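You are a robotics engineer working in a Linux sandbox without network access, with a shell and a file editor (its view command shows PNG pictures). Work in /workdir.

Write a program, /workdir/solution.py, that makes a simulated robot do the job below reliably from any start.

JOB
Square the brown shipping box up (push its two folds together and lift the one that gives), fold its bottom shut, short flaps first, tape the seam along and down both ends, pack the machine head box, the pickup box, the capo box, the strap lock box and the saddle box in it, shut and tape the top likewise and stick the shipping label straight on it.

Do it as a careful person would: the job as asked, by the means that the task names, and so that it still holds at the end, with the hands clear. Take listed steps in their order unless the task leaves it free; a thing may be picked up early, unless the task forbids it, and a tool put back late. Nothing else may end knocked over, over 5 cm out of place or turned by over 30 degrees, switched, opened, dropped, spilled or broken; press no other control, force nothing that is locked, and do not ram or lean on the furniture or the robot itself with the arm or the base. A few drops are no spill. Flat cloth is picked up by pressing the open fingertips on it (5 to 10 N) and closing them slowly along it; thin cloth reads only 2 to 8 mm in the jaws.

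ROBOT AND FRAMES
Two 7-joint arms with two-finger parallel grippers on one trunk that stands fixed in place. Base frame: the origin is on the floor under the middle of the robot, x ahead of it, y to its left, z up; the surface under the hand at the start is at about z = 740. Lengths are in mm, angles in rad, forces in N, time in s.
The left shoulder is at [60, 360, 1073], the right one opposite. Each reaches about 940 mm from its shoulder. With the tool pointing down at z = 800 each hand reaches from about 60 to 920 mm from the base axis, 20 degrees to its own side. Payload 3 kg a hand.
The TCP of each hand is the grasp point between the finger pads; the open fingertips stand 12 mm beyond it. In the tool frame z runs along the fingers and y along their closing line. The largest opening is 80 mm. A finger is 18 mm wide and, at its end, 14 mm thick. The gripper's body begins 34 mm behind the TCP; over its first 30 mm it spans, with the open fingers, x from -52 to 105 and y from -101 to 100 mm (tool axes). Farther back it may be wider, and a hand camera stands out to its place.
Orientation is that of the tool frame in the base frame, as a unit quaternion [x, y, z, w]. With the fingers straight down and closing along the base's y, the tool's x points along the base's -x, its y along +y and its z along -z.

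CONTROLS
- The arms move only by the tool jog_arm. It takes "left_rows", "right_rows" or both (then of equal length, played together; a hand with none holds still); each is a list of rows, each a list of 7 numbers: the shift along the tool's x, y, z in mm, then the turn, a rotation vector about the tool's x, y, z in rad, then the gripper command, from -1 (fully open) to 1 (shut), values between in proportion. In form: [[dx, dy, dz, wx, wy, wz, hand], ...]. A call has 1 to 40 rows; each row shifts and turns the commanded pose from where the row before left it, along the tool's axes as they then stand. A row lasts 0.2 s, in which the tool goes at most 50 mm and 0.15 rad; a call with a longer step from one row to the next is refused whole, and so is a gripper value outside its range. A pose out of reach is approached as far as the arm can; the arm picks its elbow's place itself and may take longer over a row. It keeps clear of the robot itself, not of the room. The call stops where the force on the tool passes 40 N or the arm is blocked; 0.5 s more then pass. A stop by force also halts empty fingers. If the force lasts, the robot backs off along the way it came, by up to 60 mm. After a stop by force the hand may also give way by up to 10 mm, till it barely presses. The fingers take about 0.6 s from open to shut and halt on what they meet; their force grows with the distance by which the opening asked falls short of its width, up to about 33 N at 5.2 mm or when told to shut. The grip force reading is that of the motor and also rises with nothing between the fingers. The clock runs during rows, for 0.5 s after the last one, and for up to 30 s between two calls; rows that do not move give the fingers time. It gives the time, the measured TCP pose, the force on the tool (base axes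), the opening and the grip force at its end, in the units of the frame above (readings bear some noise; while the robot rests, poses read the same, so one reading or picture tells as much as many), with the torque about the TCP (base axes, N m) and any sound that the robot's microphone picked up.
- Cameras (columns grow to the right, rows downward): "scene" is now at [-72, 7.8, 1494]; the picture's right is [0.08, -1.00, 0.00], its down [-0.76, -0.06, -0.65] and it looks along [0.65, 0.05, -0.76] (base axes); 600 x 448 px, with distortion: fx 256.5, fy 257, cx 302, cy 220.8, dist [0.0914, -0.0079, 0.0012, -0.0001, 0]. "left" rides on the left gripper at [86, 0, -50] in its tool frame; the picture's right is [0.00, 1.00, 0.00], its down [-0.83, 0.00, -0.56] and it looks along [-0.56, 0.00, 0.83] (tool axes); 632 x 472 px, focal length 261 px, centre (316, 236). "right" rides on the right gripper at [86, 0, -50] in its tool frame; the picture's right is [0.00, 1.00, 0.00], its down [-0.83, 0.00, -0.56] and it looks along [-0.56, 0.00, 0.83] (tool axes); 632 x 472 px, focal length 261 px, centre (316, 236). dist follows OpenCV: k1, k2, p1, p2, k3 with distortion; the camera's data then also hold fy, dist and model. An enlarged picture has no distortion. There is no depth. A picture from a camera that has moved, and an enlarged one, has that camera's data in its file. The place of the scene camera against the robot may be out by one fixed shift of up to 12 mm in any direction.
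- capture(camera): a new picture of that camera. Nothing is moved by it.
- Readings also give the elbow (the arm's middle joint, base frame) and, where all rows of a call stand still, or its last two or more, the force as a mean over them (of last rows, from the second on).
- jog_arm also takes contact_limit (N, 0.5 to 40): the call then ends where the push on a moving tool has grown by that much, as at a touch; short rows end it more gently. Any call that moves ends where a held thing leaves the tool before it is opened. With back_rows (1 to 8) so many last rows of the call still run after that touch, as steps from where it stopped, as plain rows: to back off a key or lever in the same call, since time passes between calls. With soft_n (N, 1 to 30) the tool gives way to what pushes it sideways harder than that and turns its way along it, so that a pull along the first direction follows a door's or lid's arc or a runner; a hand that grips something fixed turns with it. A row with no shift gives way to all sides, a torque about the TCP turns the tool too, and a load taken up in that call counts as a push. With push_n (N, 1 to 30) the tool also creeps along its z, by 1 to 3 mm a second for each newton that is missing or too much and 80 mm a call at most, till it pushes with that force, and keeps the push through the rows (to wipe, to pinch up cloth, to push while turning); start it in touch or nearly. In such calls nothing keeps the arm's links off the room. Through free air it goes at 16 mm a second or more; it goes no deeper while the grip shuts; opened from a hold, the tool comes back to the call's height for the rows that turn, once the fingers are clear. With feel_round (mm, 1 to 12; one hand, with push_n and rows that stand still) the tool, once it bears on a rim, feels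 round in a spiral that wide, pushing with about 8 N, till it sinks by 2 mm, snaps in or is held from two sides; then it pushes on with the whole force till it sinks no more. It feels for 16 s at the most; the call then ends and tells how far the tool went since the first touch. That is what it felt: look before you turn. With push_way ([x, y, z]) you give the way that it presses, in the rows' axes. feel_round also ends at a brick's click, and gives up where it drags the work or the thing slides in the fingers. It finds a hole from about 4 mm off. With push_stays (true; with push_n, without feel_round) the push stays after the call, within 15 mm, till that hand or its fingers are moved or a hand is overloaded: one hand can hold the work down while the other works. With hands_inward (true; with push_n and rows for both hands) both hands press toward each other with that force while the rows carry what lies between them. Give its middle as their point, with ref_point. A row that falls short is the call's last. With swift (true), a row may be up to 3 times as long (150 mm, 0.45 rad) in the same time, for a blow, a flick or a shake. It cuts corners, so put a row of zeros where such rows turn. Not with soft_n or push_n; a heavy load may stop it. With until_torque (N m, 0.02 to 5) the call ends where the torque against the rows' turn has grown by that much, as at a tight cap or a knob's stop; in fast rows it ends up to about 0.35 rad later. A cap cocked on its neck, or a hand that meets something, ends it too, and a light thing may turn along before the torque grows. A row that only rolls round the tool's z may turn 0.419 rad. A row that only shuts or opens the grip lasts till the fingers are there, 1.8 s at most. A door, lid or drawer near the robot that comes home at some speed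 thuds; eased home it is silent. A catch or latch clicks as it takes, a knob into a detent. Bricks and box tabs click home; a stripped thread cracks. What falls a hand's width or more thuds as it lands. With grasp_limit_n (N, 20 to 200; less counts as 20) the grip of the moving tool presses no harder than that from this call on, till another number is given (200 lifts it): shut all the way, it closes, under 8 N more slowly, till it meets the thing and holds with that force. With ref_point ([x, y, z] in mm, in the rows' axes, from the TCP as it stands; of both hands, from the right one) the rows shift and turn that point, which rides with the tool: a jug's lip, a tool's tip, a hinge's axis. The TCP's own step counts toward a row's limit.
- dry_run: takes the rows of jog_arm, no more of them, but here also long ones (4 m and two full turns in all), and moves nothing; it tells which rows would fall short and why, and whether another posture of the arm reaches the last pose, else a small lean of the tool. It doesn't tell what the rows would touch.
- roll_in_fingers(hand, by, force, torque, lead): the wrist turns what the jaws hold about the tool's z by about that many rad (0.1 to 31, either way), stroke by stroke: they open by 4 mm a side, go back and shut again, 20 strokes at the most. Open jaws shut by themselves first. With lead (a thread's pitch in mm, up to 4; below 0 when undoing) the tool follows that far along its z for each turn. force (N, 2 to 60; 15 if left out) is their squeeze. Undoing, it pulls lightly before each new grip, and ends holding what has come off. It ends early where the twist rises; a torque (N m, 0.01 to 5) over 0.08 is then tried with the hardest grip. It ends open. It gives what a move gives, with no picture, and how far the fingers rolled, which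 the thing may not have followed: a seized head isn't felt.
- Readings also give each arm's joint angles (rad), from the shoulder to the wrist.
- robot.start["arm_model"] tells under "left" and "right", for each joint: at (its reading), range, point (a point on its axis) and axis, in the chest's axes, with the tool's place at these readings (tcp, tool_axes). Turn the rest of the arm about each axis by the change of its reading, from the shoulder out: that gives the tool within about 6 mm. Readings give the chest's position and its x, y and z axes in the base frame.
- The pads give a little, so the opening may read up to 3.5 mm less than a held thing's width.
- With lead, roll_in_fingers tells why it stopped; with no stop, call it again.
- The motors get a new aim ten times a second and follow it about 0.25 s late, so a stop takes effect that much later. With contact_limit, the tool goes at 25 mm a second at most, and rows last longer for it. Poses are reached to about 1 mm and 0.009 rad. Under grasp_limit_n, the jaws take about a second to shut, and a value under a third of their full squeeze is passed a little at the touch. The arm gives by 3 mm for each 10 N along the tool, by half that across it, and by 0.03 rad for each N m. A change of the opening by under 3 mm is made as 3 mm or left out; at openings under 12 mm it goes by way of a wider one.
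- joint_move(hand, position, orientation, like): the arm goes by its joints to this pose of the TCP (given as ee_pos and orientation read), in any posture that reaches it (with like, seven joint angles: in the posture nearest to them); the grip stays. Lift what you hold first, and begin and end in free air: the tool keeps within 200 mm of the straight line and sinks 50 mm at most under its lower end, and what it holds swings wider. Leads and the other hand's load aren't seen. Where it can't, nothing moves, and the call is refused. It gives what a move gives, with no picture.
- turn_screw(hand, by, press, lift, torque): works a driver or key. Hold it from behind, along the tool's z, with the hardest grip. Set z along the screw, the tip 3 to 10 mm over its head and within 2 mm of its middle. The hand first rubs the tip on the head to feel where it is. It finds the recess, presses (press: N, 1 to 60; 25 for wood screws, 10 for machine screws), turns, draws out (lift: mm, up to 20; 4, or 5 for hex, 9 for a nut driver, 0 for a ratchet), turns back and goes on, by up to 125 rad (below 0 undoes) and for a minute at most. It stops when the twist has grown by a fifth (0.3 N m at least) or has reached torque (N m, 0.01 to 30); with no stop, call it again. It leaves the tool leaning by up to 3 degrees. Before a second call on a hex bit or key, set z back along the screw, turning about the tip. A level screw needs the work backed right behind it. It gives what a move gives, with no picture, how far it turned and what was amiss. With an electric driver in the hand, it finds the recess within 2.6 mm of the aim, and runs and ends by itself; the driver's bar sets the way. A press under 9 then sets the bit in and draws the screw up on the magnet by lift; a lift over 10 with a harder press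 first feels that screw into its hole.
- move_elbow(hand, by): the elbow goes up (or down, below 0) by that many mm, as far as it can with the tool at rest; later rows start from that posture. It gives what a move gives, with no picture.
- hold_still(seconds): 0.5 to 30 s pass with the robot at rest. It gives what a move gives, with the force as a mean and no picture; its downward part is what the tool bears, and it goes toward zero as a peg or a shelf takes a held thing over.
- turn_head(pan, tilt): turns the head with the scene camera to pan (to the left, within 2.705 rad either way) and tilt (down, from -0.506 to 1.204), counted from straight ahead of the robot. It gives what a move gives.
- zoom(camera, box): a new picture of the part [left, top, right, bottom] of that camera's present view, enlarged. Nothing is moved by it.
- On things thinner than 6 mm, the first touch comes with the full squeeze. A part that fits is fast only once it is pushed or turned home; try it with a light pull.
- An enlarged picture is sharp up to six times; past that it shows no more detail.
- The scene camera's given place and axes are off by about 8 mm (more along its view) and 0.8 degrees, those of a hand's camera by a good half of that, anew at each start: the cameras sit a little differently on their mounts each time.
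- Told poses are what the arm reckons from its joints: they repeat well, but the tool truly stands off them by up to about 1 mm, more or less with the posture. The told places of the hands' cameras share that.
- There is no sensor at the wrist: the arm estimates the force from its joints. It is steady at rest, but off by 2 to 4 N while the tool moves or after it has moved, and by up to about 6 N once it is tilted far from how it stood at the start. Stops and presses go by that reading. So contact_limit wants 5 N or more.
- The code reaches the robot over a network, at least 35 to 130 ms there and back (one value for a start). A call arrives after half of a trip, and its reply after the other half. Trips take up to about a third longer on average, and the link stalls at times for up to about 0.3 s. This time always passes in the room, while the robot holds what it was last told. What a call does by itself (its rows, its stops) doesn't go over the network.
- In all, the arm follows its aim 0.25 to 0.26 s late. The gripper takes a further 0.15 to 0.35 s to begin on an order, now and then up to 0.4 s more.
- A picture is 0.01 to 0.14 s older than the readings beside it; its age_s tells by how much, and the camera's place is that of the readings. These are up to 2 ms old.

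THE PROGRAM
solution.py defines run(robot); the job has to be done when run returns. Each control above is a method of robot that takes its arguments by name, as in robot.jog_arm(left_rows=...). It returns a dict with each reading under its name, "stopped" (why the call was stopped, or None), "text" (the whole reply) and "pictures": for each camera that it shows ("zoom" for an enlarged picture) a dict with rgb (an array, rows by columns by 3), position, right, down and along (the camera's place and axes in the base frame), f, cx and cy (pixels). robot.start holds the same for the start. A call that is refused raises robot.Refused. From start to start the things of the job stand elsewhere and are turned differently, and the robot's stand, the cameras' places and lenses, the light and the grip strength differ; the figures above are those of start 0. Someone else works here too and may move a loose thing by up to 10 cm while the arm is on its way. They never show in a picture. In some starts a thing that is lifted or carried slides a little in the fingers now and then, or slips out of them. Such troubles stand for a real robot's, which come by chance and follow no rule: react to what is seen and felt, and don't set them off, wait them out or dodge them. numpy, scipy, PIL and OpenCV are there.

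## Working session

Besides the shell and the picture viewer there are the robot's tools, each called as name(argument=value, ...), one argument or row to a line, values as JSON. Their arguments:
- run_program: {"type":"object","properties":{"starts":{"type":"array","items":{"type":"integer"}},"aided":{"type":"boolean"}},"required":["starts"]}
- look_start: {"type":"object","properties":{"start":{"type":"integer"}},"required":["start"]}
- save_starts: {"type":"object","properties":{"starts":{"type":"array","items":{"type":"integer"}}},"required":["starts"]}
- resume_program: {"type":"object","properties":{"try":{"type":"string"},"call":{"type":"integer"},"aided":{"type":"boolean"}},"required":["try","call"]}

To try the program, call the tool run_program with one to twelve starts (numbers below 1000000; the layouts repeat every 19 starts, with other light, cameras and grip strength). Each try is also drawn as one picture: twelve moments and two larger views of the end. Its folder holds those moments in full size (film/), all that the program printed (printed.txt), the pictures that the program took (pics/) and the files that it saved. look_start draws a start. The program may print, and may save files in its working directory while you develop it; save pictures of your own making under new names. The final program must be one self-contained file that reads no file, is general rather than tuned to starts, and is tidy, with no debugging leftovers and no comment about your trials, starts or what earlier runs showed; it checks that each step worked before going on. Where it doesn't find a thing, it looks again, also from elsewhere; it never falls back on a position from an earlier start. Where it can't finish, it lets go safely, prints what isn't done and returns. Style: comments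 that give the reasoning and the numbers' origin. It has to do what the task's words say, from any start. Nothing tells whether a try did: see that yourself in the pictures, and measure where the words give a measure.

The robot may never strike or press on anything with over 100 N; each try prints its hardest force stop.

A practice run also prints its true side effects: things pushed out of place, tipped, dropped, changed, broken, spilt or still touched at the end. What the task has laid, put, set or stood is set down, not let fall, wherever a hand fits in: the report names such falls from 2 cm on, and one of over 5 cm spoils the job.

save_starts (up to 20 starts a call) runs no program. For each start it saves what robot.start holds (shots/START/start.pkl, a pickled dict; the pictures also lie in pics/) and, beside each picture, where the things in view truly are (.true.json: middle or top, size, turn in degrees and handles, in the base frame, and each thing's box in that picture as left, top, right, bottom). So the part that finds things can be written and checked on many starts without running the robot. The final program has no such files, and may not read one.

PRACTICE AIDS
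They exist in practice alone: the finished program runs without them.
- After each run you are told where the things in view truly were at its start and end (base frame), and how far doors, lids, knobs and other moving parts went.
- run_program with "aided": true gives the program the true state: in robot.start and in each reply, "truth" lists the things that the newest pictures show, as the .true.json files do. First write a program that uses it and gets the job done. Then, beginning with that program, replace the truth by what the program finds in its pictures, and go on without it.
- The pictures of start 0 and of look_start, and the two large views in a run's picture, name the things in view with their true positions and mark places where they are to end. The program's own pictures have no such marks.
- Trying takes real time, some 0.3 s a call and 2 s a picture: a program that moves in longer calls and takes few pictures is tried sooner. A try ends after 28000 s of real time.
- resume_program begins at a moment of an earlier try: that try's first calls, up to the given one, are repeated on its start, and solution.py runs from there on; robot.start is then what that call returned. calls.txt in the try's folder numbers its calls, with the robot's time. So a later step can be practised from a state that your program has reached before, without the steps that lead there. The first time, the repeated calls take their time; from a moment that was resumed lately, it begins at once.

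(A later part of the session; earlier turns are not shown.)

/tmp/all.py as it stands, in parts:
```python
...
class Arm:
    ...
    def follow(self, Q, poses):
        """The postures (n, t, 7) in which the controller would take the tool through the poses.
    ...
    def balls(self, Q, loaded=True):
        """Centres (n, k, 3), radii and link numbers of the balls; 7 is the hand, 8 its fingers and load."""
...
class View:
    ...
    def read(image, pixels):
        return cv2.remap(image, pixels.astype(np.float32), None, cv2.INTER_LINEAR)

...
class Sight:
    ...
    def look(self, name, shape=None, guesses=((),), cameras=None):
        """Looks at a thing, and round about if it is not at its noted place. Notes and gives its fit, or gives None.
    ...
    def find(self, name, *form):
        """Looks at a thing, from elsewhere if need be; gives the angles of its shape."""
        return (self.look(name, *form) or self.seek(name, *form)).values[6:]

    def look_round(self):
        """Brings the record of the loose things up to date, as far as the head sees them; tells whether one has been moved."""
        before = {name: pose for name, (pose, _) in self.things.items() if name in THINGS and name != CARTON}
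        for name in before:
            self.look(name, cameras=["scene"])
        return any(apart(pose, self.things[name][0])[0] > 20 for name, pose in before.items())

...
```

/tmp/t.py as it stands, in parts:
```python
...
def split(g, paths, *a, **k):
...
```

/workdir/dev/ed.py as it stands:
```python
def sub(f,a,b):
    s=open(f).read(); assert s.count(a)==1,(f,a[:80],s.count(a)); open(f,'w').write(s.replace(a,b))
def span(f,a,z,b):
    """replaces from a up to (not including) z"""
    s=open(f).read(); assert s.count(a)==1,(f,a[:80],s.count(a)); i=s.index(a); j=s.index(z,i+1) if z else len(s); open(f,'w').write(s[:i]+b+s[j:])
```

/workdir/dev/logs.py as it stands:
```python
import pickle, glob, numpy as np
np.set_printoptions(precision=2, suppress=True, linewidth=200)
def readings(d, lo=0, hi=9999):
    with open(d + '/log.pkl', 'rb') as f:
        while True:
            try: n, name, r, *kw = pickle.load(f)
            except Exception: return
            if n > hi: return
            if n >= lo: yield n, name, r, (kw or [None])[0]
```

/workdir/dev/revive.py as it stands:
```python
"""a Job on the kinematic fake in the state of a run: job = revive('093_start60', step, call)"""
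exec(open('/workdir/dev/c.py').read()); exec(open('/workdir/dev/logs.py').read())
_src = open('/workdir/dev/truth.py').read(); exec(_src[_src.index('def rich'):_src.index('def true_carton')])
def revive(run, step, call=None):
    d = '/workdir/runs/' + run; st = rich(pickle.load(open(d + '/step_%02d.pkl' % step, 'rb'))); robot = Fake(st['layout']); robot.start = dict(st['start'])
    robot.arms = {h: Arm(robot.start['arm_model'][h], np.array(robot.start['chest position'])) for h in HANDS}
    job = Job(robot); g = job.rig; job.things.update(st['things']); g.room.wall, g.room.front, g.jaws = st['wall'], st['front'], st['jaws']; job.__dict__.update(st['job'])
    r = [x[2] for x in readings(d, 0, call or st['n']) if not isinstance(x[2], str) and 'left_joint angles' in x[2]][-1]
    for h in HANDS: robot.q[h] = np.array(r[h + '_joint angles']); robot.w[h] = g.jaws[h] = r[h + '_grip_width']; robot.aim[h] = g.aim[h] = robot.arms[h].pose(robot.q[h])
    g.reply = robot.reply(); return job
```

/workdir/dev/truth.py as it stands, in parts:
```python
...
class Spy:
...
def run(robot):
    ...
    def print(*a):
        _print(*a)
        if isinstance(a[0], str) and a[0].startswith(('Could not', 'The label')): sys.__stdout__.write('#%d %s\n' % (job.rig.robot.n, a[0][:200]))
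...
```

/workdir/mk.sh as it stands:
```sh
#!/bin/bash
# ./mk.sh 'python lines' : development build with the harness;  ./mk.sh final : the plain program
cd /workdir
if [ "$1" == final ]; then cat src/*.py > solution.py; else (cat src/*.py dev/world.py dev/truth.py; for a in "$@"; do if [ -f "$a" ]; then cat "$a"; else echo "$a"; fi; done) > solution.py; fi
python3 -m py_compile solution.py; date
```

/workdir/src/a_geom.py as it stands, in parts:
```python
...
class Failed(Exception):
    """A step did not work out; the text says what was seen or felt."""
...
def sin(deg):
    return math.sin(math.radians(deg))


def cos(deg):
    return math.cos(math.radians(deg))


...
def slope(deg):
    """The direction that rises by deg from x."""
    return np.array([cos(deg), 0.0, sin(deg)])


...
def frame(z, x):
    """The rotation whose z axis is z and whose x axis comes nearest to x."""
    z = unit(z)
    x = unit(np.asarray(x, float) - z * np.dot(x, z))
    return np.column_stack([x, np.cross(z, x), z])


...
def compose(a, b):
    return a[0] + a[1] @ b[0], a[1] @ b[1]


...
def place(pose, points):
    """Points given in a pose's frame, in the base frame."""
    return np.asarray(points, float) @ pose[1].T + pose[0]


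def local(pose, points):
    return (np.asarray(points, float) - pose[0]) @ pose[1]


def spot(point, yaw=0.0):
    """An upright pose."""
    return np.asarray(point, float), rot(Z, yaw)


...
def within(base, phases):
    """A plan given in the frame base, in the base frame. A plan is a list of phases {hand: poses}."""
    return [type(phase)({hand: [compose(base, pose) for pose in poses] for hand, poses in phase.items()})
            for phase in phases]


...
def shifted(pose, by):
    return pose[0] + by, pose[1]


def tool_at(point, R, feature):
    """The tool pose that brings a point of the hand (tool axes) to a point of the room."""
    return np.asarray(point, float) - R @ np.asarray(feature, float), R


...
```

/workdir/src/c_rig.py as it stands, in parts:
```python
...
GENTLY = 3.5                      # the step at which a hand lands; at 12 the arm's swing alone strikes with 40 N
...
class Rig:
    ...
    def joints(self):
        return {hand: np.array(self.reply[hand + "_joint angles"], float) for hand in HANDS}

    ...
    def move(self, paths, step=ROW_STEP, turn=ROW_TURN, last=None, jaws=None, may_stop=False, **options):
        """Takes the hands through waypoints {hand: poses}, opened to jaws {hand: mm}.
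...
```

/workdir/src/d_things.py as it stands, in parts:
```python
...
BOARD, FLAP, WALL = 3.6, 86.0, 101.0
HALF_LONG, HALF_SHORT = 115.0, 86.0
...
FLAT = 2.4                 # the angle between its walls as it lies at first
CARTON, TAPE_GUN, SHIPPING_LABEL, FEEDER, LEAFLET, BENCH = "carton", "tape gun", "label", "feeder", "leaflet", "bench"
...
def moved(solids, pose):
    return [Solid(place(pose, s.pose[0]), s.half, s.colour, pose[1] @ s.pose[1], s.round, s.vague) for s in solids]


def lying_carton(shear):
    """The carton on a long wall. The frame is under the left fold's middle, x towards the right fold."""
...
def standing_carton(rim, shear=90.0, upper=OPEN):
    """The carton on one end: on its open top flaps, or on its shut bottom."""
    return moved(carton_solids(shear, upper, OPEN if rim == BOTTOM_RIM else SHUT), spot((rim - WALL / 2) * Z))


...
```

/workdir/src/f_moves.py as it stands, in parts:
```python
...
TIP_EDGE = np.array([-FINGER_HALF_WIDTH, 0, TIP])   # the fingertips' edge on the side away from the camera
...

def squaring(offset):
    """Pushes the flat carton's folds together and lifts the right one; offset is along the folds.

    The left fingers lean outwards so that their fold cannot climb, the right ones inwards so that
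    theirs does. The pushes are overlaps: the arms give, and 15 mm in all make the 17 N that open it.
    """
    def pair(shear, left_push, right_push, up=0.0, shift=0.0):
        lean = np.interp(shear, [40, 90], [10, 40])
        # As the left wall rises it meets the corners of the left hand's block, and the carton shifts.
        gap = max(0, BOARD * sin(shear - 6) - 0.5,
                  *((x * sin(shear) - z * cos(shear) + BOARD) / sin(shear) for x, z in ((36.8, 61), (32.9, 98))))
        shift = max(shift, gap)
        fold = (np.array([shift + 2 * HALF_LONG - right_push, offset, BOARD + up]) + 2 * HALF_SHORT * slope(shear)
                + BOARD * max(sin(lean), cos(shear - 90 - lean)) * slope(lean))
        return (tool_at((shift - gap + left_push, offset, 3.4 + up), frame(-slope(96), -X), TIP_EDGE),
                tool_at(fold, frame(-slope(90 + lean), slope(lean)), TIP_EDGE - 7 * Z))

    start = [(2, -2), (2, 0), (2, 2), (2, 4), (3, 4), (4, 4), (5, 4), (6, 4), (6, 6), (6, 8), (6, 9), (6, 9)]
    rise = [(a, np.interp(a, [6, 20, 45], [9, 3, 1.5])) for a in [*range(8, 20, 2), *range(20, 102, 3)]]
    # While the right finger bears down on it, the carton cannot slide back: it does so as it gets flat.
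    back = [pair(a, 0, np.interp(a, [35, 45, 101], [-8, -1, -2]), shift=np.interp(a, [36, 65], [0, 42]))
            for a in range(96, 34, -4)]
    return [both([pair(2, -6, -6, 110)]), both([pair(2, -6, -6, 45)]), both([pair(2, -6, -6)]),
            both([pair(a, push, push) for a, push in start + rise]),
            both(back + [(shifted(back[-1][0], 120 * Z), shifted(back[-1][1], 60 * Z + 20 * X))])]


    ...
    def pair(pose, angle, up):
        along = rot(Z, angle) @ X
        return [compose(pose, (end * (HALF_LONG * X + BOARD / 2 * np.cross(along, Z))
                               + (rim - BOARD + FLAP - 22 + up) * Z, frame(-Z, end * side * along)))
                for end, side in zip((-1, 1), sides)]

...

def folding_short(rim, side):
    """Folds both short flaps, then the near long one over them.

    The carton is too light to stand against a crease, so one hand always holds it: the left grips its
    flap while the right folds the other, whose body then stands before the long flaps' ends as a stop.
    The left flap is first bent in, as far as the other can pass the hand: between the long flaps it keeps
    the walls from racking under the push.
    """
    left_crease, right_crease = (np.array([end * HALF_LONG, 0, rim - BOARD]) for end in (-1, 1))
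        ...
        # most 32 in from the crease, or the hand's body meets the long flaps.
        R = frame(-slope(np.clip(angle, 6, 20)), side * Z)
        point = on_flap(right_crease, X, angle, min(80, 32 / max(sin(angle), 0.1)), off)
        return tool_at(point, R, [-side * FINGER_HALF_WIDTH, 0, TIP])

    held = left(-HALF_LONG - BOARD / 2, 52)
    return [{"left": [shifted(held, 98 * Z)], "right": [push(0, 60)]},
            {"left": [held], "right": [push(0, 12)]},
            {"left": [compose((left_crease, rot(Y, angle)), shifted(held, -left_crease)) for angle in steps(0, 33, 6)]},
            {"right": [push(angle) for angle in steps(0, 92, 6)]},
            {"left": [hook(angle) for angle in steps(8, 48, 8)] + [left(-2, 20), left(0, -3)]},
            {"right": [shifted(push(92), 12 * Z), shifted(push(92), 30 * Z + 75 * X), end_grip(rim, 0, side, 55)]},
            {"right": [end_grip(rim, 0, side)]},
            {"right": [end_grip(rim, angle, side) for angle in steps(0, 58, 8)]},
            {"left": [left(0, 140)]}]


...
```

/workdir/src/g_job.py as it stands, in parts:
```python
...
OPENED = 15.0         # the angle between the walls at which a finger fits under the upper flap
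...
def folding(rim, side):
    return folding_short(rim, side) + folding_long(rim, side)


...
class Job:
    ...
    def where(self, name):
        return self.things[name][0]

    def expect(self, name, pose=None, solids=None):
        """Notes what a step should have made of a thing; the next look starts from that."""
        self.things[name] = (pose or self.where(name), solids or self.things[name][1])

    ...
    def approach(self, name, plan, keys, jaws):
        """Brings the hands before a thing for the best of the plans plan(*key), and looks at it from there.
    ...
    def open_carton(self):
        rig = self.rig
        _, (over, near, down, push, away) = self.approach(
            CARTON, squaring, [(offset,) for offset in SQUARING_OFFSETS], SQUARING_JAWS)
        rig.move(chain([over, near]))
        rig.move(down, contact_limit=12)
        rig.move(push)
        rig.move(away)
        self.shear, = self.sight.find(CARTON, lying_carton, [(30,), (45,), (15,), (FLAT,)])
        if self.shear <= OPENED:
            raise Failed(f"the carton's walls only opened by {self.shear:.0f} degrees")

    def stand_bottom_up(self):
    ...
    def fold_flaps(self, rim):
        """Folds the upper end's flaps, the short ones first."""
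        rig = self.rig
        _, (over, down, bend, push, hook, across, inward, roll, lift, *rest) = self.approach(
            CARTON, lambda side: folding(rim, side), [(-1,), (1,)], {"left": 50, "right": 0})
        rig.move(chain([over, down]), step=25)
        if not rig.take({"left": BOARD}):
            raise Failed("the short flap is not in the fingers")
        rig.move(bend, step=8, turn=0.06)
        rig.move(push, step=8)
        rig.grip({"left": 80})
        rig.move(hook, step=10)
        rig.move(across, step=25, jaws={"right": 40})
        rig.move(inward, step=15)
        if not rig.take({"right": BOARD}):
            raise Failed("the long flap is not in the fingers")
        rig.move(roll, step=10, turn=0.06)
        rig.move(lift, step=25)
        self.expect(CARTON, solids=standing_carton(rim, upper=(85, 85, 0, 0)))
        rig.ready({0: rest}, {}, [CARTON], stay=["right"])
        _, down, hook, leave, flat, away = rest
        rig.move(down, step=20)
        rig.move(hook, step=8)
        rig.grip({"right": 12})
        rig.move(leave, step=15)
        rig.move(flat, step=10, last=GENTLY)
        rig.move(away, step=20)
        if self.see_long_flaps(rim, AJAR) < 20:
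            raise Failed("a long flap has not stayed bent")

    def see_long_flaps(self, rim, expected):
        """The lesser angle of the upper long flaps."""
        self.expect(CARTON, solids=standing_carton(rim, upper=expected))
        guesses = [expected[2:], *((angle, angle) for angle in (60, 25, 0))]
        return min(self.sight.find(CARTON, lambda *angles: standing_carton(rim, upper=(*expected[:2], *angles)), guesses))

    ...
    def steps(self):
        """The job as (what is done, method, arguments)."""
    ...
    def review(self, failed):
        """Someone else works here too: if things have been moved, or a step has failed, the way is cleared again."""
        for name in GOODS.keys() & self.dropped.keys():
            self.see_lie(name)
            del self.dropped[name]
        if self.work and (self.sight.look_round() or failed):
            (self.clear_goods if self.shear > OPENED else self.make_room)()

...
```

View /tmp/m.png

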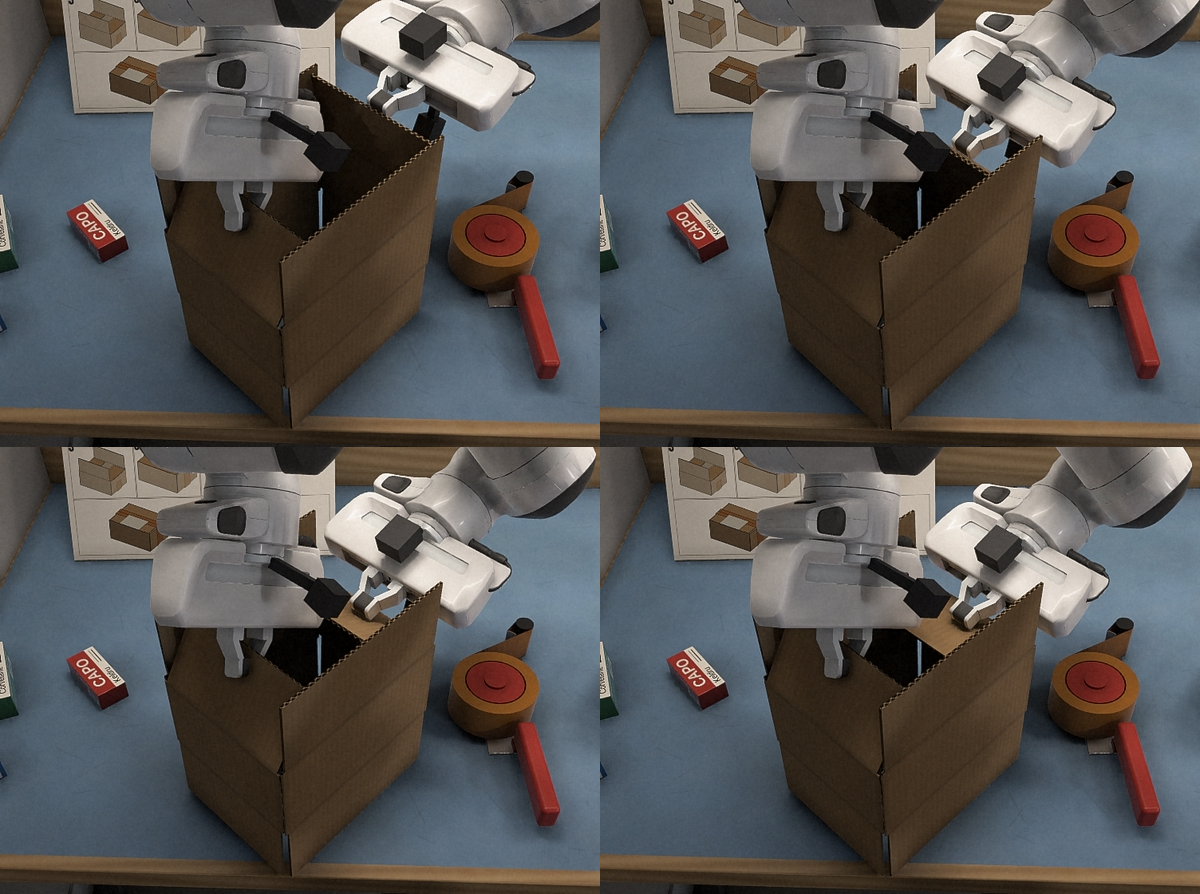

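```bash
cd /workdir; cp -r src old/src_100; cat > /tmp/e1.py <<'EOF'
from ed import *
span('src/f_moves.py', '    def pair(shear, left_push, right_push, up=0.0, shift=0.0):', '    start = [(2, -2)', '''    def pair(shear, left_push, right_push, up=0.0, shift=0.0):
        lean = np.interp(shear, [40, 90], [10, 40])
        # The upright carton is as high as the left wrist, so that hand leans further out and rises as it opens.
        out, lift = np.interp(shear, [45, 75], [6, LEFT_LEAN]), np.interp(shear, [68, 85], [0, LEFT_LIFT])
        # The rising wall meets the corners of that hand's block, and the carton shifts.
        block = [43 * slope(out) + back * slope(90 + out) + lift * Z for back in (57, 94)]
        gap = max(0, BOARD * sin(shear - 6) - 0.5, *((x * sin(shear) - z * cos(shear) + BOARD) / sin(shear) for x, _, z in block))
        shift = max(shift, gap)
        fold = (np.array([shift + 2 * HALF_LONG - right_push, offset, BOARD + up]) + 2 * HALF_SHORT * slope(shear)
                + BOARD * max(sin(lean), cos(shear - 90 - lean)) * slope(lean))
        return (tool_at((shift - gap + left_push, offset, 3.4 + up + lift), frame(-slope(90 + out), -X), TIP_EDGE),
                tool_at(fold, frame(-slope(90 + lean), slope(lean)), TIP_EDGE - 7 * Z))

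''')
sub('src/f_moves.py', 'def squaring(offset):', 'LEFT_LEAN, LEFT_LIFT = 14, 10\n\n\ndef squaring(offset):')
EOF
PYTHONPATH=dev python3 /tmp/e1.py; cat dev/c.py | head -20
cat > /tmp/sq88.py <<'EOF'
exec(open('/workdir/dev/revive.py').read())
import glob, re, pickle
def analyse(run):
    global LEFT_LEAN, LEFT_LIFT
    tr = open('/workdir/runs/%s/trace.txt' % run).read()
    m = re.search(r'== step 2 .*?\n\s+plan \((-?\d+),\) (\S+).*?#(\d+) move\(down', tr, re.S)
    off, res, call = int(m.group(1)), m.group(2), int(m.group(3))
    job = revive(run, 2, call); g = job.rig
    pose = job.where(CARTON); line = []
    for LEFT_LEAN, LEFT_LIFT in ((6, 0), (10, 10), (14, 10), (18, 10)):
        ph = within(pose, squaring(off))
        arm = g.planner.arms['left']
        start = [(2, -2), (2, 0), (2, 2), (2, 4), (3, 4), (4, 4), (5, 4), (6, 4), (6, 6), (6, 8), (6, 9), (6, 9)]
        shears = [a for a, _ in start] + [*range(8, 20, 2), *range(20, 102, 3)] + list(range(96, 34, -4))
        poses = (ph[3]['left'] + ph[4]['left'])[:len(shears)]; rp = (ph[3]['right'] + ph[4]['right'])
        tr_, rs = arm.follow(g.joints()['left'][None], poses)
        c, r, link = arm.balls(tr_[0])
        out = []
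        for k, s in enumerate(shears):
            lean = np.interp(s, [40, 90], [10, 40])
            tipr = local(pose, place(rp[k], TIP_EDGE - 7 * Z))
            shift = tipr[0] - 2 * HALF_LONG - 2 * HALF_SHORT * cos(s) - BOARD * max(sin(lean), cos(s - 90 - lean)) * cos(lean) + (1.5 if k < len(shears) - 16 else -1.5)
            sol = moved(lying_carton(s), compose(pose, spot((shift, 0, 0))))
            gaps = np.min([x.gaps(c[k]) for x in sol], axis=0) - r
            out.append([gaps[link == l].min() for l in (4, 5, 6)])
        wall = (((c - g.room.wall[0]) @ g.room.wall[1]) - r).min()
        line.append('%s wall %.0f res %.1f' % (np.min(out, 0).round().astype(int), wall, rs[0]))
    print(run[4:], 'L%d' % (int(run.split('start')[1]) % 19), ' | '.join(line))
for d in sorted(glob.glob('/workdir/runs/093_*') + glob.glob('/workdir/runs/096_start5*') + glob.glob('/workdir/runs/096_start6[14]') + glob.glob('/workdir/runs/100_*')):
    try: analyse(d.split('/')[-1])
    except Exception as e: print(d, repr(e)[:80])
EOF
timeout 550 python3 /tmp/sq88.py
```

```text
import sys
sys.argv=['x']; __name__='m'
exec(open('/workdir/dev/fake.py').read())
def setup(n, rim, pose=None):
    robot = Fake(n); job = Job(robot); job.sight.survey()
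    for k in GOODS: del job.things[k]
    job.things[CARTON] = (pose or spot((515, 45, TABLE), -46), standing_carton(rim)); return job
start60 L3 [-1  4 -1] wall 53 res 3.2 | [13 16  3] wall 53 res 3.2 | [17 21  8] wall 53 res 3.1 | [20 23 14] wall 44 res 3.0
start62 L5 [-1  4 -1] wall 52 res 3.3 | [13 16  3] wall 41 res 3.2 | [16 22  8] wall 26 res 3.1 | [19 27 14] wall 11 res 3.1
start63 L6 [-2  4 -1] wall 53 res 3.2 | [12 16  3] wall 53 res 3.2 | [15 22  8] wall 39 res 3.0 | [19 28 14] wall 19 res 2.9
start68 L11 [ 1 -2 -1] wall 97 res 1.3 | [15 11  3] wall 97 res 1.1 | [19 13  8] wall 97 res 1.0 | [23 16 14] wall 97 res 0.9
start72 L15 [-2  4 -1] wall 49 res 1.9 | [12 16  3] wall 47 res 1.8 | [16 22  8] wall 21 res 1.8 | [19 28 14] wall -5 res 1.9
start73 L16 [ 0  4 -1] wall 105 res 3.2 | [12 16  3] wall 101 res 3.1 | [14 22  8] wall 76 res 3.0 | [17 28 14] wall 49 res 2.8
start74 L17 [-2  4 -1] wall 51 res 1.5 | [11 16  3] wall 40 res 1.5 | [15 22  8] wall 12 res 1.5 | [18 28 14] wall -16 res 1.5
start75 L18 [-3  4 -1] wall 51 res 3.2 | [11 16  3] wall 51 res 3.2 | [14 22  8] wall 48 res 3.0 | [18 28 14] wall 25 res 2.9
start57 L0 [-3  4 -1] wall 50 res 3.0 | [11 16  3] wall 50 res 2.9 | [15 22  8] wall 50 res 2.8 | [18 28 14] wall 28 res 2.8
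start58 L1 [-3  4 -1] wall 51 res 3.0 | [11 16  3] wall 31 res 2.9 | [15 22  8] wall 11 res 2.9 | [18 28 14] wall -10 res 2.9
start59 L2 [-2  4 -1] wall 95 res 2.3 | [12 16  3] wall 77 res 2.4 | [16 22  8] wall 58 res 2.4 | [19 28 14] wall 39 res 2.4
start61 L4 [-3  4 -1] wall 51 res 3.2 | [11 16  3] wall 50 res 3.1 | [15 22  8] wall 30 res 3.0 | [18 28 14] wall 10 res 2.9
start64 L7 [-2  4 -1] wall 50 res 3.3 | [11 16  3] wall 50 res 3.2 | [15 22  8] wall 35 res 3.0 | [19 28 14] wall 15 res 2.9
start82 L6 [-2  4 -1] wall 49 res 3.2 | [12 16  3] wall 49 res 3.2 | [16 22  8] wall 44 res 3.0 | [19 27 14] wall 25 res 2.9
start84 L8 [-3  4 -1] wall 52 res 1.6 | [11 16  3] wall 39 res 1.5 | [14 22  8] wall 11 res 1.5 | [18 28 14] wall -17 res 1.5
start85 L9 [-3  4 -1] wall 53 res 0.9 | [11 16  3] wall 29 res 0.8 | [14 22  8] wall -2 res 0.8 | [16 28 14] wall -33 res 0.8
start86 L10 [-3  4 -1] wall 48 res 3.3 | [11 16  3] wall 42 res 3.1 | [14 22  8] wall 22 res 3.0 | [18 28 14] wall 0 res 2.9
start88 L12 [-1  4 -1] wall 50 res 0.7 | [12 16  3] wall 37 res 0.6 | [15 22  8] wall 7 res 0.6 | [18 28 14] wall -22 res 0.6
start89 L13 [-2  4 -1] wall 49 res 2.7 | [12 16  3] wall 49 res 2.7 | [16 22  8] wall 27 res 2.7 | [19 28 14] wall 4 res 2.7
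start90 L14 [-1  4 -1] wall 52 res 3.2 | [13 16  3] wall 52 res 3.2 | [17 22  8] wall 52 res 3.0 | [20 24 14] wall 37 res 2.9
start91 L15 [-3  4 -1] wall 49 res 1.9 | [11 16  3] wall 37 res 1.8 | [14 22  8] wall 11 res 1.8 | [18 28 14] wall -16 res 1.8
```

```bash
cd /workdir; cat > /tmp/e1.py <<'EOF'
from ed import *
sub('src/f_moves.py', 'LEFT_LEAN, LEFT_LIFT = 14, 10\n\n\n', '')
sub('src/f_moves.py', '[6, LEFT_LEAN]', '[6, 10]')
sub('src/f_moves.py', 'np.interp(shear, [68, 85], [0, LEFT_LIFT])', 'np.interp(shear, [62, 80], [0, 10])')
sub('src/g_job.py', '''        rig = self.rig
        _, (over, near, down, push, away) = self.approach(
            CARTON, squaring''', '''        rig = self.rig
        if self.shear > OPENED:   # by a try that was cut short
            return
        _, (over, near, down, push, away) = self.approach(
            CARTON, squaring''')
sub('src/g_job.py', '''        self.shear, = self.sight.find(CARTON, lying_carton, [(30,), (45,), (15,), (FLAT,)])
        if self.shear <= OPENED:
            raise Failed(f"the carton's walls only opened by {self.shear:.0f} degrees")
''', '''        self.see_opening()
        if self.shear <= OPENED:
            raise Failed(f"the carton's walls only opened by {self.shear:.0f} degrees")

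    def see_opening(self):
        self.shear, = self.sight.find(CARTON, lying_carton, [(30,), (45,), (15,), (FLAT,)])
''')
sub('src/g_job.py', '''        if self.work and (self.sight.look_round() or failed):
''', '''        if self.work and failed and self.shear <= OPENED:
            self.see_opening()
        if self.work and (self.sight.look_round() or failed):
''')
sub('src/g_job.py', '''        _, (over, down, bend, push, hook, across, inward, roll, lift, *rest) = self.approach(
            CARTON, lambda side: folding(rim, side), [(-1,), (1,)], {"left": 50, "right": 0})
''', '''        (side,), (over, down, bend, *_) = self.approach(
            CARTON, lambda side: folding(rim, side), [(-1,), (1,)], {"left": 50, "right": 0})
''')
sub('src/g_job.py', '''        rig.move(bend, step=8, turn=0.06)
''', '''        rig.move(bend, step=8, turn=0.06)
        self.unrack(rim)
        push, hook, across, inward, roll, lift, *rest = within(self.where(CARTON), folding(rim, side))[3:]
''')
sub('src/g_job.py', '''    def see_long_flaps(self, rim, expected):''', '''    def unrack(self, rim):
        """Draws the end that the left hand holds sideways till the walls are square; the other end stays by its friction.

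        The flap twists between the leaning pads as it is bent. Racked by 3 degrees, the walls jam the other flap.
        """
        seen = self.sight.look(CARTON, lambda shear: standing_carton(rim, shear, (FIRST_BEND, 0, 0, 0)), [(90,)])
        if seen:
            rack = seen.values[6] - 90
            half_way = -HALF_LONG * sin(rack) * seen.pose()[1][:, 1]
            self.rig.move({"left": [shifted(self.rig.aim["left"], 2 * half_way)]}, step=GENTLY)
            self.expect(CARTON, compose(shifted(seen.pose(), half_way), spot((0, 0, 0), rack)))
        self.expect(CARTON, solids=standing_carton(rim))

    def see_long_flaps(self, rim, expected):''')
sub('src/f_moves.py', 'steps(0, 33, 6)', 'steps(0, FIRST_BEND, 6)')
sub('src/f_moves.py', 'def folding_short(rim, side):', 'FIRST_BEND = 33\n\n\ndef folding_short(rim, side):')
EOF
PYTHONPATH=dev python3 /tmp/e1.py; grep -n "== step 12" runs/100_start82/trace.txt; awk '/== step 12/{f=1} /== step 14/{f=0} f' runs/100_start82/trace.txt | cut -c1-190 | grep -v "posture off"
```

```text
203:== step 12 at call 391, clock 593, real 1279: pack the strap lock box
== step 12 at call 391, clock 593, real 1279: pack the strap lock box
   plan ('left', 1, 0, 0) 0.9
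   603 #401 key = self.ready({key: within(befo l F[-0.6  0.7 -0.9] d[-0.  -0.5  0.3] T-0.18 w72.0
   look #404 strap lock box slr share 0.93 of 342 moved [-0.2  1.4] 0.4  ERR [ 0.2 -1.2] 0.0  3s
   605 #405 move(chain([over, near]))          l F[-0.1  1.   0.5] d[-0.3 -0.3  0.4] T-0.20 w72.0
   606 #406 move(down, contact_limit=8)        l F[1.2 1.4 2. ] d[-0.3 -0.8  0. ] T-0.16 w72.0
   608 #407 in_line = take({hand: box.width},  l F[1.2 1.3 2.1] d[-0.3 -0.8  0.1] T-0.19 w40.9
   610 #408 move(lift, step=25)                l F[-0.3  1.  -0.2] d[-0.1 -0.1 -0.5] T-0.11 w40.9
   plan (1, 0) 0.8
   look #415 carton slr share 0.90 of 1288 moved [0.  0.2] 0.0  ERR [-0.1  0.9] -0.1 BOX [453.0, -16.0, 792.0] y134.0 t90 bbf:90.1 fbf:90.1 lbf:89.9 lw:89.6 rw:89.6 3s
   620 #416 move(chain([over, near]), step=15) l F[ 0.6  0.8 -0.1] d[ 0.4 -0.5  0.2] T-0.23 w40.9
   622 #417 move(down, step=4, contact_limit=5 l F[1.4 0.7 3.7] d[-0.1 -1.   2. ] T-0.13 w40.9
   623 #418 grip({hand: box.width + 10})       l F[1.3 0.9 0.6] d[ 0.   0.2 -0.1] T-0.23 w51.8
   625 #419 move(away, step=25)                l F[-0.7  1.5 -0.4] d[-0.6 -0.3  0.4] T-0.27 w51.8
== step 13 at call 419, clock 625, real 1333: pack the saddle box
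   plan ('left', 1, -45, 33) 0.2
   647 #429 key = self.ready({key: within(befo l F[-0.7 -1.5 -2.3] d[-0.3 -0.5  0.1] T-0.19 w74.0
   look #432 saddle box slr share 0.91 of 456 moved [ 1.  -0.3] 0.7  ERR [ 0.1 -0.3] -0.3  2s
   649 #433 move(chain([over, near]))          l F[-0.5 -0.3 -1.8] d[0.1 0.9 0.6] T-0.24 w74.0
   651 #434 move(down, contact_limit=8)        l F[-0.5  0.5 -2.1] d[-0.1 -0.3  0.3] T-0.27 w74.0
   653 #435 in_line = take({hand: box.width},  l F[-0.6 -0.1 -1.5] d[ 0.  -0.5  0.3] T-0.27 w43.4
   654 #436 move(lift, step=25)                l F[-0.7  0.2 -2.3] d[-0.2 -0.7 -0.3] T-0.21 w43.4
   plan 0 0.8
   664 #441 move(near, step=25)                l F[1.  0.7 1.2] d[ 0.2 -0.2 -1. ] T-0.12 w43.4
   NOTE #442 jog_arm ["stopped in row 8 (left hand): the force on the tool changed by as much as was asked; the commanded pose now lies on the row's line, as far along as the tool got"]
   667 #442 move(down, step=4, contact_limit=6 l F[1.3 1.3 2.7] d[0. 0. 0.] T-0.16 w43.4
   668 #443 grip({hand: self.goods[name].width l F[1.2 1.3 2.6] d[0. 0. 0.] T-0.17 w68.4
   670 #444 move(lift, step=25)                l F[1.7 0.6 0.5] d[0.1 0.2 0. ] T-0.12 w68.4
   plan ('left', 1, 0, 0) 1.5
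   676 #448 key = self.ready({key: within(befo l F[-0.1  1.5 -0.9] d[0.  0.  0.6] T-0.25 w74.3
   look #450 saddle box sl share 0.86 of 528 moved [10.4  0.4] -1.0  ERR [ 0.2 -1.1] -0.0  2s
   678 #451 move(chain([over, near]))          l F[0.  1.8 0.5] d[ 0.1 -0.8  0.2] T-0.18 w74.3
   680 #452 move(down, contact_limit=8)        l F[-0.9  2.   0.8] d[-0.6 -0.4 -0.2] T-0.45 w74.3
   682 #453 in_line = take({hand: box.width},  l F[-1.4  2.   1.6] d[-0.6 -0.3 -0.2] T-0.46 w43.0
   NOTE #454 jog_arm ['stopped in row 3 (left hand): the held thing left the tool; the commanded pose is now the measured one']
   683 #454 move(lift, step=25)                l F[-0.8  0.5  0. ] d[0. 0. 0.] T-0.13 w35.3
Could not pack the saddle box: stopped in row 3 (left hand): the held thing left the tool; the commanded pose is now the measured one.
   look #459 saddle box sl share 0.78 of 576 moved [-3.9 -0.4] 0.9 [0.3] ERR [-0.2  0.7] 0.1  3s
   plan (0, 25) 1.5
   look #462 saddle box sl share 0.77 of 576 moved [-0.5 -0. ] 0.1 [1.4] ERR [0.3 0.7] -0.1  2s
   look #463 leaflet s share 0.96 of 511 moved [-0.5  9.2] 2.0  no truth  1s
   plan ('left', 1, 0, 0) 1.5
   702 #469 key = self.ready({key: within(befo l F[-0.9  0.6  0.5] d[-0.2 -0.   0.1] T-0.26 w73.6
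   look #471 saddle box sl share 0.83 of 528 moved [0.3 1.5] 0.2  ERR [ 0.3 -0.6] -0.3  2s
   704 #472 move(chain([over, near]))          l F[-0.7  1.5  1.3] d[-0.1 -0.8  0.6] T-0.24 w73.6
   706 #473 move(down, contact_limit=8)        l F[0.  1.6 0.3] d[-0.7 -1.  -0.3] T-0.02 w73.6
   708 #474 in_line = take({hand: box.width},  l F[-0.1  1.7  0.2] d[-0.6 -1.  -0.3] T-0.03 w43.0
   709 #475 move(lift, step=25)                l F[-0.6  1.  -0.1] d[-0.4 -0.8  0.4] T-0.26 w43.0
   plan (1, 0) 1.5
   look #481 carton slr share 0.94 of 2205 moved [0.1 0.1] -0.0  ERR [-0.2  0.8] -0.1 BOX [453.0, -16.0, 792.0] y134.0 t90 fbf:90.1 lbf:89.9 lw:89.6 rw:89.6 4s
   719 #482 move(chain([over, near]), step=15) l F[0.1 0.3 0.2] d[0.2 0.2 0.2] T-0.02 w43.0
   720 #483 move(down, step=4, contact_limit=5 l F[-0.2  0.   1.3] d[0.4 0.5 0.4] T-0.06 w43.0
   722 #484 grip({hand: box.width + 10})       l F[-0.6  0.3  2.2] d[0.3 0.5 0.4] T-0.12 w54.2
   724 #485 move(away, step=25)                l F[-0.3  1.1 -0.7] d[ 0.6 -0.1 -0.4] T-0.33 w54.2
```

```bash
cd /workdir; python3 - <<'EOF'
exec(open('/workdir/dev/logs.py').read())
import cv2
ims=[]
for n,name,r,kw in readings('/workdir/runs/100_start82', 340, 500):
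    if isinstance(r,str): continue
    if 'truth' in r and r.get('pictures'):
        t={t['name'][:4]:(t['centre'],t['yaw'],t.get('tilt')) for t in r['truth'] if t['name'][:4] in ('capo','stra','sadd','mach','pick') and t['centre'][0]<600 and abs(t['centre'][1])<150}
        if t: print(n, name, kw.get('camera'), t)
    if name=='zoom' and n in (414,479,480,481):
        ims.append(cv2.resize(cv2.imdecode(np.frombuffer(r['pictures']['zoom']['rgb'],np.uint8),1)[...,::-1],(600,448)))
cv2.imwrite('/tmp/m.png', np.vstack([np.hstack(ims[:2]),np.hstack(ims[2:])]))
EOF
```

```text
344 zoom scene {'mach': ([444.0, 94.0, 766.0], 41.0, 0)}
345 zoom left {'mach': ([444.0, 94.0, 766.0], 41.0, 0)}
353 zoom scene {'mach': ([444.0, 94.0, 766.0], 41.0, 0), 'pick': ([545.0, 49.0, 968.0], -136.0, 6)}
354 zoom left {'mach': ([444.0, 94.0, 766.0], 41.0, 0), 'pick': ([545.0, 49.0, 968.0], -136.0, 6)}
355 zoom right {'mach': ([444.0, 94.0, 766.0], 41.0, 0), 'pick': ([545.0, 49.0, 968.0], -136.0, 6)}
366 zoom scene {'mach': ([440.0, 96.0, 766.0], 44.0, 0), 'pick': ([591.0, 1.0, 765.0], -136.0, 0)}
367 zoom scene {'mach': ([440.0, 96.0, 766.0], 44.0, 0), 'pick': ([591.0, 1.0, 765.0], -136.0, 0)}
368 zoom scene {'mach': ([440.0, 96.0, 766.0], 44.0, 0), 'pick': ([591.0, 1.0, 765.0], -136.0, 0)}
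369 zoom scene {'mach': ([440.0, 96.0, 766.0], 44.0, 0), 'pick': ([591.0, 1.0, 765.0], -136.0, 0)}
370 zoom scene {'mach': ([440.0, 96.0, 766.0], 44.0, 0), 'pick': ([591.0, 1.0, 765.0], -136.0, 0)}
371 zoom scene {'mach': ([440.0, 96.0, 766.0], 44.0, 0), 'pick': ([591.0, 1.0, 765.0], -136.0, 0)}
376 zoom scene {'mach': ([440.0, 96.0, 766.0], 44.0, 0), 'pick': ([591.0, 1.0, 765.0], -136.0, 0)}
377 zoom left {'mach': ([440.0, 96.0, 766.0], 44.0, 0), 'pick': ([591.0, 1.0, 765.0], -136.0, 0)}
385 zoom scene {'mach': ([440.0, 96.0, 766.0], 44.0, 0), 'pick': ([591.0, 1.0, 765.0], -136.0, 0), 'capo': ([506.0, 37.0, 965.0], 44.0, 8)}
386 zoom left {'mach': ([440.0, 96.0, 766.0], 44.0, 0), 'pick': ([591.0, 1.0, 765.0], -136.0, 0), 'capo': ([506.0, 37.0, 965.0], 44.0, 8)}
387 zoom right {'mach': ([440.0, 96.0, 766.0], 44.0, 0), 'pick': ([591.0, 1.0, 765.0], -136.0, 0), 'capo': ([506.0, 37.0, 965.0], 44.0, 8)}
392 zoom scene {'mach': ([440.0, 96.0, 766.0], 44.0, 0), 'pick': ([591.0, 1.0, 765.0], -136.0, 0), 'capo': ([504.0, 39.0, 758.0], 44.0, 0)}
393 zoom scene {'mach': ([440.0, 96.0, 766.0], 44.0, 0), 'pick': ([591.0, 1.0, 765.0], -136.0, 0), 'capo': ([504.0, 39.0, 758.0], 44.0, 0)}
394 zoom scene {'mach': ([440.0, 96.0, 766.0], 44.0, 0), 'pick': ([591.0, 1.0, 765.0], -136.0, 0), 'capo': ([504.0, 39.0, 758.0], 44.0, 0)}
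395 zoom scene {'mach': ([440.0, 96.0, 766.0], 44.0, 0), 'pick': ([591.0, 1.0, 765.0], -136.0, 0), 'capo': ([504.0, 39.0, 758.0], 44.0, 0)}
396 zoom scene {'mach': ([440.0, 96.0, 766.0], 44.0, 0), 'pick': ([591.0, 1.0, 765.0], -136.0, 0), 'capo': ([504.0, 39.0, 758.0], 44.0, 0)}
402 zoom scene {'mach': ([440.0, 96.0, 766.0], 44.0, 0), 'pick': ([591.0, 1.0, 765.0], -136.0, 0), 'capo': ([504.0, 39.0, 758.0], 44.0, 0)}
403 zoom left {'mach': ([440.0, 96.0, 766.0], 44.0, 0), 'pick': ([591.0, 1.0, 765.0], -136.0, 0), 'capo': ([504.0, 39.0, 758.0], 44.0, 0)}
404 zoom right {'mach': ([440.0, 96.0, 766.0], 44.0, 0), 'pick': ([591.0, 1.0, 765.0], -136.0, 0), 'capo': ([504.0, 39.0, 758.0], 44.0, 0)}
413 zoom scene {'mach': ([440.0, 96.0, 766.0], 44.0, 0), 'pick': ([591.0, 1.0, 765.0], -136.0, 0), 'capo': ([504.0, 39.0, 758.0], 44.0, 0), 'stra': ([506.0, 36.0, 964.0], -136.0, 3)}
414 zoom left {'mach': ([440.0, 96.0, 766.0], 44.0, 0), 'pick': ([591.0, 1.0, 765.0], -136.0, 0), 'capo': ([504.0, 39.0, 758.0], 44.0, 0), 'stra': ([506.0, 36.0, 964.0], -136.0, 3)}
415 zoom right {'mach': ([440.0, 96.0, 766.0], 44.0, 0), 'pick': ([591.0, 1.0, 765.0], -136.0, 0), 'capo': ([504.0, 39.0, 758.0], 44.0, 0), 'stra': ([506.0, 36.0, 964.0], -136.0, 3)}
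420 zoom scene {'mach': ([440.0, 96.0, 766.0], 44.0, 0), 'pick': ([591.0, 1.0, 765.0], -136.0, 0), 'capo': ([505.0, 39.0, 758.0], 44.0, 0), 'stra': ([506.0, 35.0, 787.0], -136.0, 0)}
421 zoom scene {'mach': ([440.0, 96.0, 766.0], 44.0, 0), 'pick': ([591.0, 1.0, 765.0], -136.0, 0), 'capo': ([505.0, 39.0, 758.0], 44.0, 0), 'stra': ([506.0, 35.0, 787.0], -136.0, 0)}
422 zoom scene {'mach': ([440.0, 96.0, 766.0], 44.0, 0), 'pick': ([591.0, 1.0, 765.0], -136.0, 0), 'capo': ([505.0, 39.0, 758.0], 44.0, 0), 'stra': ([506.0, 35.0, 787.0], -136.0, 0)}
423 zoom scene {'mach': ([440.0, 96.0, 766.0], 44.0, 0), 'pick': ([591.0, 1.0, 765.0], -136.0, 0), 'capo': ([505.0, 39.0, 758.0], 44.0, 0), 'stra': ([506.0, 35.0, 787.0], -136.0, 0)}
430 zoom scene {'mach': ([440.0, 96.0, 766.0], 44.0, 0), 'pick': ([591.0, 1.0, 765.0], -136.0, 0), 'capo': ([505.0, 39.0, 758.0], 44.0, 0), 'stra': ([506.0, 35.0, 787.0], -136.0, 0)}
431 zoom left {'mach': ([440.0, 96.0, 766.0], 44.0, 0), 'pick': ([591.0, 1.0, 765.0], -136.0, 0), 'capo': ([505.0, 39.0, 758.0], 44.0, 0), 'stra': ([506.0, 35.0, 787.0], -136.0, 0)}
432 zoom right {'mach': ([440.0, 96.0, 766.0], 44.0, 0), 'pick': ([591.0, 1.0, 765.0], -136.0, 0), 'capo': ([505.0, 39.0, 758.0], 44.0, 0), 'stra': ([506.0, 35.0, 787.0], -136.0, 0)}
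449 zoom scene {'mach': ([440.0, 96.0, 766.0], 44.0, 0), 'pick': ([591.0, 1.0, 765.0], -136.0, 0), 'capo': ([505.0, 39.0, 758.0], 44.0, 0), 'stra': ([506.0, 35.0, 787.0], -136.0, 0)}
450 zoom left {'mach': ([440.0, 96.0, 766.0], 44.0, 0), 'pick': ([591.0, 1.0, 765.0], -136.0, 0), 'capo': ([505.0, 39.0, 758.0], 44.0, 0), 'stra': ([506.0, 35.0, 787.0], -136.0, 0)}
458 zoom scene {'mach': ([440.0, 96.0, 766.0], 44.0, 0), 'pick': ([591.0, 1.0, 765.0], -136.0, 0), 'capo': ([505.0, 39.0, 758.0], 44.0, 0), 'stra': ([506.0, 35.0, 787.0], -136.0, 0)}
459 zoom left {'mach': ([440.0, 96.0, 766.0], 44.0, 0), 'pick': ([591.0, 1.0, 765.0], -136.0, 0), 'capo': ([505.0, 39.0, 758.0], 44.0, 0), 'stra': ([506.0, 35.0, 787.0], -136.0, 0)}
461 zoom scene {'mach': ([440.0, 96.0, 766.0], 44.0, 0), 'pick': ([591.0, 1.0, 765.0], -136.0, 0), 'capo': ([505.0, 39.0, 758.0], 44.0, 0), 'stra': ([506.0, 35.0, 787.0], -136.0, 0)}
462 zoom left {'mach': ([440.0, 96.0, 766.0], 44.0, 0), 'pick': ([591.0, 1.0, 765.0], -136.0, 0), 'capo': ([505.0, 39.0, 758.0], 44.0, 0), 'stra': ([506.0, 35.0, 787.0], -136.0, 0)}
463 zoom scene {'mach': ([440.0, 96.0, 766.0], 44.0, 0), 'pick': ([591.0, 1.0, 765.0], -136.0, 0), 'capo': ([505.0, 39.0, 758.0], 44.0, 0), 'stra': ([506.0, 35.0, 787.0], -136.0, 0)}
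464 zoom scene {'mach': ([440.0, 96.0, 766.0], 44.0, 0), 'pick': ([591.0, 1.0, 765.0], -136.0, 0), 'capo': ([505.0, 39.0, 758.0], 44.0, 0), 'stra': ([506.0, 35.0, 787.0], -136.0, 0)}
465 zoom scene {'mach': ([440.0, 96.0, 766.0], 44.0, 0), 'pick': ([591.0, 1.0, 765.0], -136.0, 0), 'capo': ([505.0, 39.0, 758.0], 44.0, 0), 'stra': ([506.0, 35.0, 787.0], -136.0, 0)}
466 zoom scene {'mach': ([440.0, 96.0, 766.0], 44.0, 0), 'pick': ([591.0, 1.0, 765.0], -136.0, 0), 'capo': ([505.0, 39.0, 758.0], 44.0, 0), 'stra': ([506.0, 35.0, 787.0], -136.0, 0)}
470 zoom scene {'mach': ([440.0, 96.0, 766.0], 44.0, 0), 'pick': ([591.0, 1.0, 765.0], -136.0, 0), 'capo': ([505.0, 39.0, 758.0], 44.0, 0), 'stra': ([506.0, 35.0, 787.0], -136.0, 0)}
471 zoom left {'mach': ([440.0, 96.0, 766.0], 44.0, 0), 'pick': ([591.0, 1.0, 765.0], -136.0, 0), 'capo': ([505.0, 39.0, 758.0], 44.0, 0), 'stra': ([506.0, 35.0, 787.0], -136.0, 0)}
479 zoom scene {'mach': ([440.0, 96.0, 766.0], 44.0, 0), 'pick': ([591.0, 1.0, 765.0], -136.0, 0), 'capo': ([505.0, 39.0, 758.0], 44.0, 0), 'stra': ([506.0, 35.0, 787.0], -136.0, 0), 'sadd': ([508.0, 37.0, 964.0], 44.0, 0)}
480 zoom left {'mach': ([440.0, 96.0, 766.0], 44.0, 0), 'pick': ([591.0, 1.0, 765.0], -136.0, 0), 'capo': ([505.0, 39.0, 758.0], 44.0, 0), 'stra': ([506.0, 35.0, 787.0], -136.0, 0), 'sadd': ([508.0, 37.0, 964.0], 44.0, 0)}
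481 zoom right {'mach': ([440.0, 96.0, 766.0], 44.0, 0), 'pick': ([591.0, 1.0, 765.0], -136.0, 0), 'capo': ([505.0, 39.0, 758.0], 44.0, 0), 'stra': ([506.0, 35.0, 787.0], -136.0, 0), 'sadd': ([508.0, 37.0, 964.0], 44.0, 0)}
486 zoom scene {'mach': ([440.0, 96.0, 766.0], 44.0, 0), 'pick': ([591.0, 1.0, 765.0], -136.0, 0), 'capo': ([509.0, 40.0, 758.0], 46.0, 0), 'stra': ([529.0, 40.0, 787.0], -124.0, 0), 'sadd': ([466.0, 38.0, 780.0], 62.0, 43)}
487 zoom scene {'mach': ([440.0, 96.0, 766.0], 44.0, 0), 'pick': ([591.0, 1.0, 765.0], -136.0, 0), 'capo': ([509.0, 40.0, 758.0], 46.0, 0), 'stra': ([529.0, 40.0, 787.0], -124.0, 0), 'sadd': ([466.0, 38.0, 780.0], 62.0, 43)}
488 zoom scene {'mach': ([440.0, 96.0, 766.0], 44.0, 0), 'pick': ([591.0, 1.0, 765.0], -136.0, 0), 'capo': ([509.0, 40.0, 758.0], 46.0, 0), 'stra': ([529.0, 40.0, 787.0], -124.0, 0), 'sadd': ([466.0, 38.0, 780.0], 62.0, 43)}
495 zoom scene {'mach': ([440.0, 96.0, 766.0], 44.0, 0), 'pick': ([591.0, 1.0, 765.0], -136.0, 0), 'capo': ([509.0, 40.0, 758.0], 46.0, 0), 'stra': ([529.0, 40.0, 787.0], -124.0, 0), 'sadd': ([466.0, 38.0, 780.0], 62.0, 43)}
496 zoom left {'mach': ([440.0, 96.0, 766.0], 44.0, 0), 'pick': ([591.0, 1.0, 765.0], -136.0, 0), 'capo': ([509.0, 40.0, 758.0], 46.0, 0), 'stra': ([529.0, 40.0, 787.0], -124.0, 0), 'sadd': ([466.0, 38.0, 780.0], 62.0, 43)}
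497 zoom right {'mach': ([440.0, 96.0, 766.0], 44.0, 0), 'pick': ([591.0, 1.0, 765.0], -136.0, 0), 'capo': ([509.0, 40.0, 758.0], 46.0, 0), 'stra': ([529.0, 40.0, 787.0], -124.0, 0), 'sadd': ([466.0, 38.0, 780.0], 62.0, 43)}
```

View /tmp/m.png

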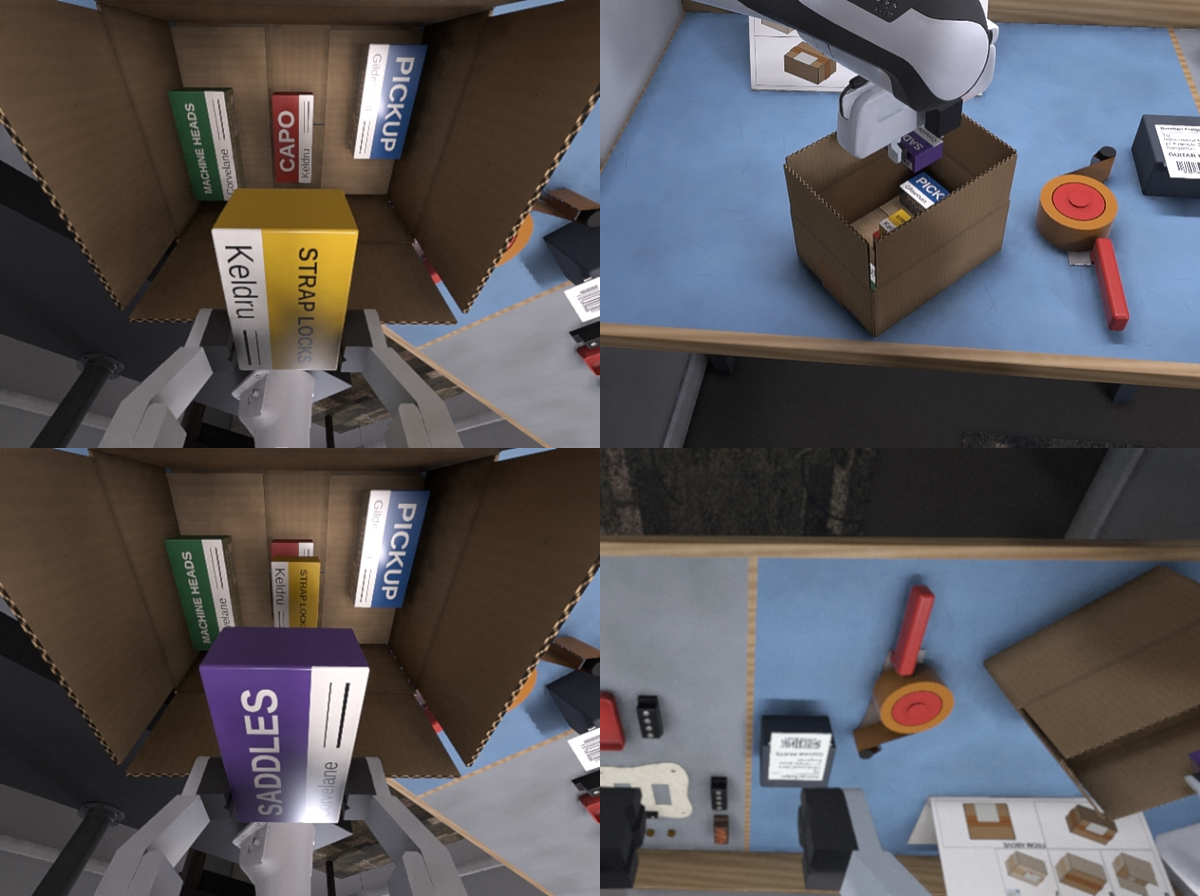

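```bash
cd /workdir; cat > /tmp/t.py <<'EOF'
def before(job, i): PEEK[0] = i == 5
EOF
timeout 500 python3 dev/fake.py 9,12 5 2>&1 | tail -5; ./mk.sh 'UNTIL=5' /tmp/t.py
```

```text
L9 [1 W(515,45,-46)n4:0.1 W(515,45,-46)n4:0.1 <sadd l -> 560,420>] [2 0.4#2] clock 152 cpu 78 [('make_room>clear_goods>in_the_way>picking_reserve', 19)]
L12 [1 W(515,69,-42)n10:-0.1 W(515,45,-46)n10:-0.1 W(491,69,-43)n10:-0.1 W(515,45,-46)n1:0.5 0.9#1 <gun [ -2. -38.] -18> <sadd l -> 600,340>] [2 0.2#2] clock 171 cpu 167 [('make_room>work_place>reserve_at', 92), ('make_room>clear_goods>in_the_way>picking_reserve', 20), ('make_room>squaring_reserve', 17)]
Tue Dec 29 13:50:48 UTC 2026
```

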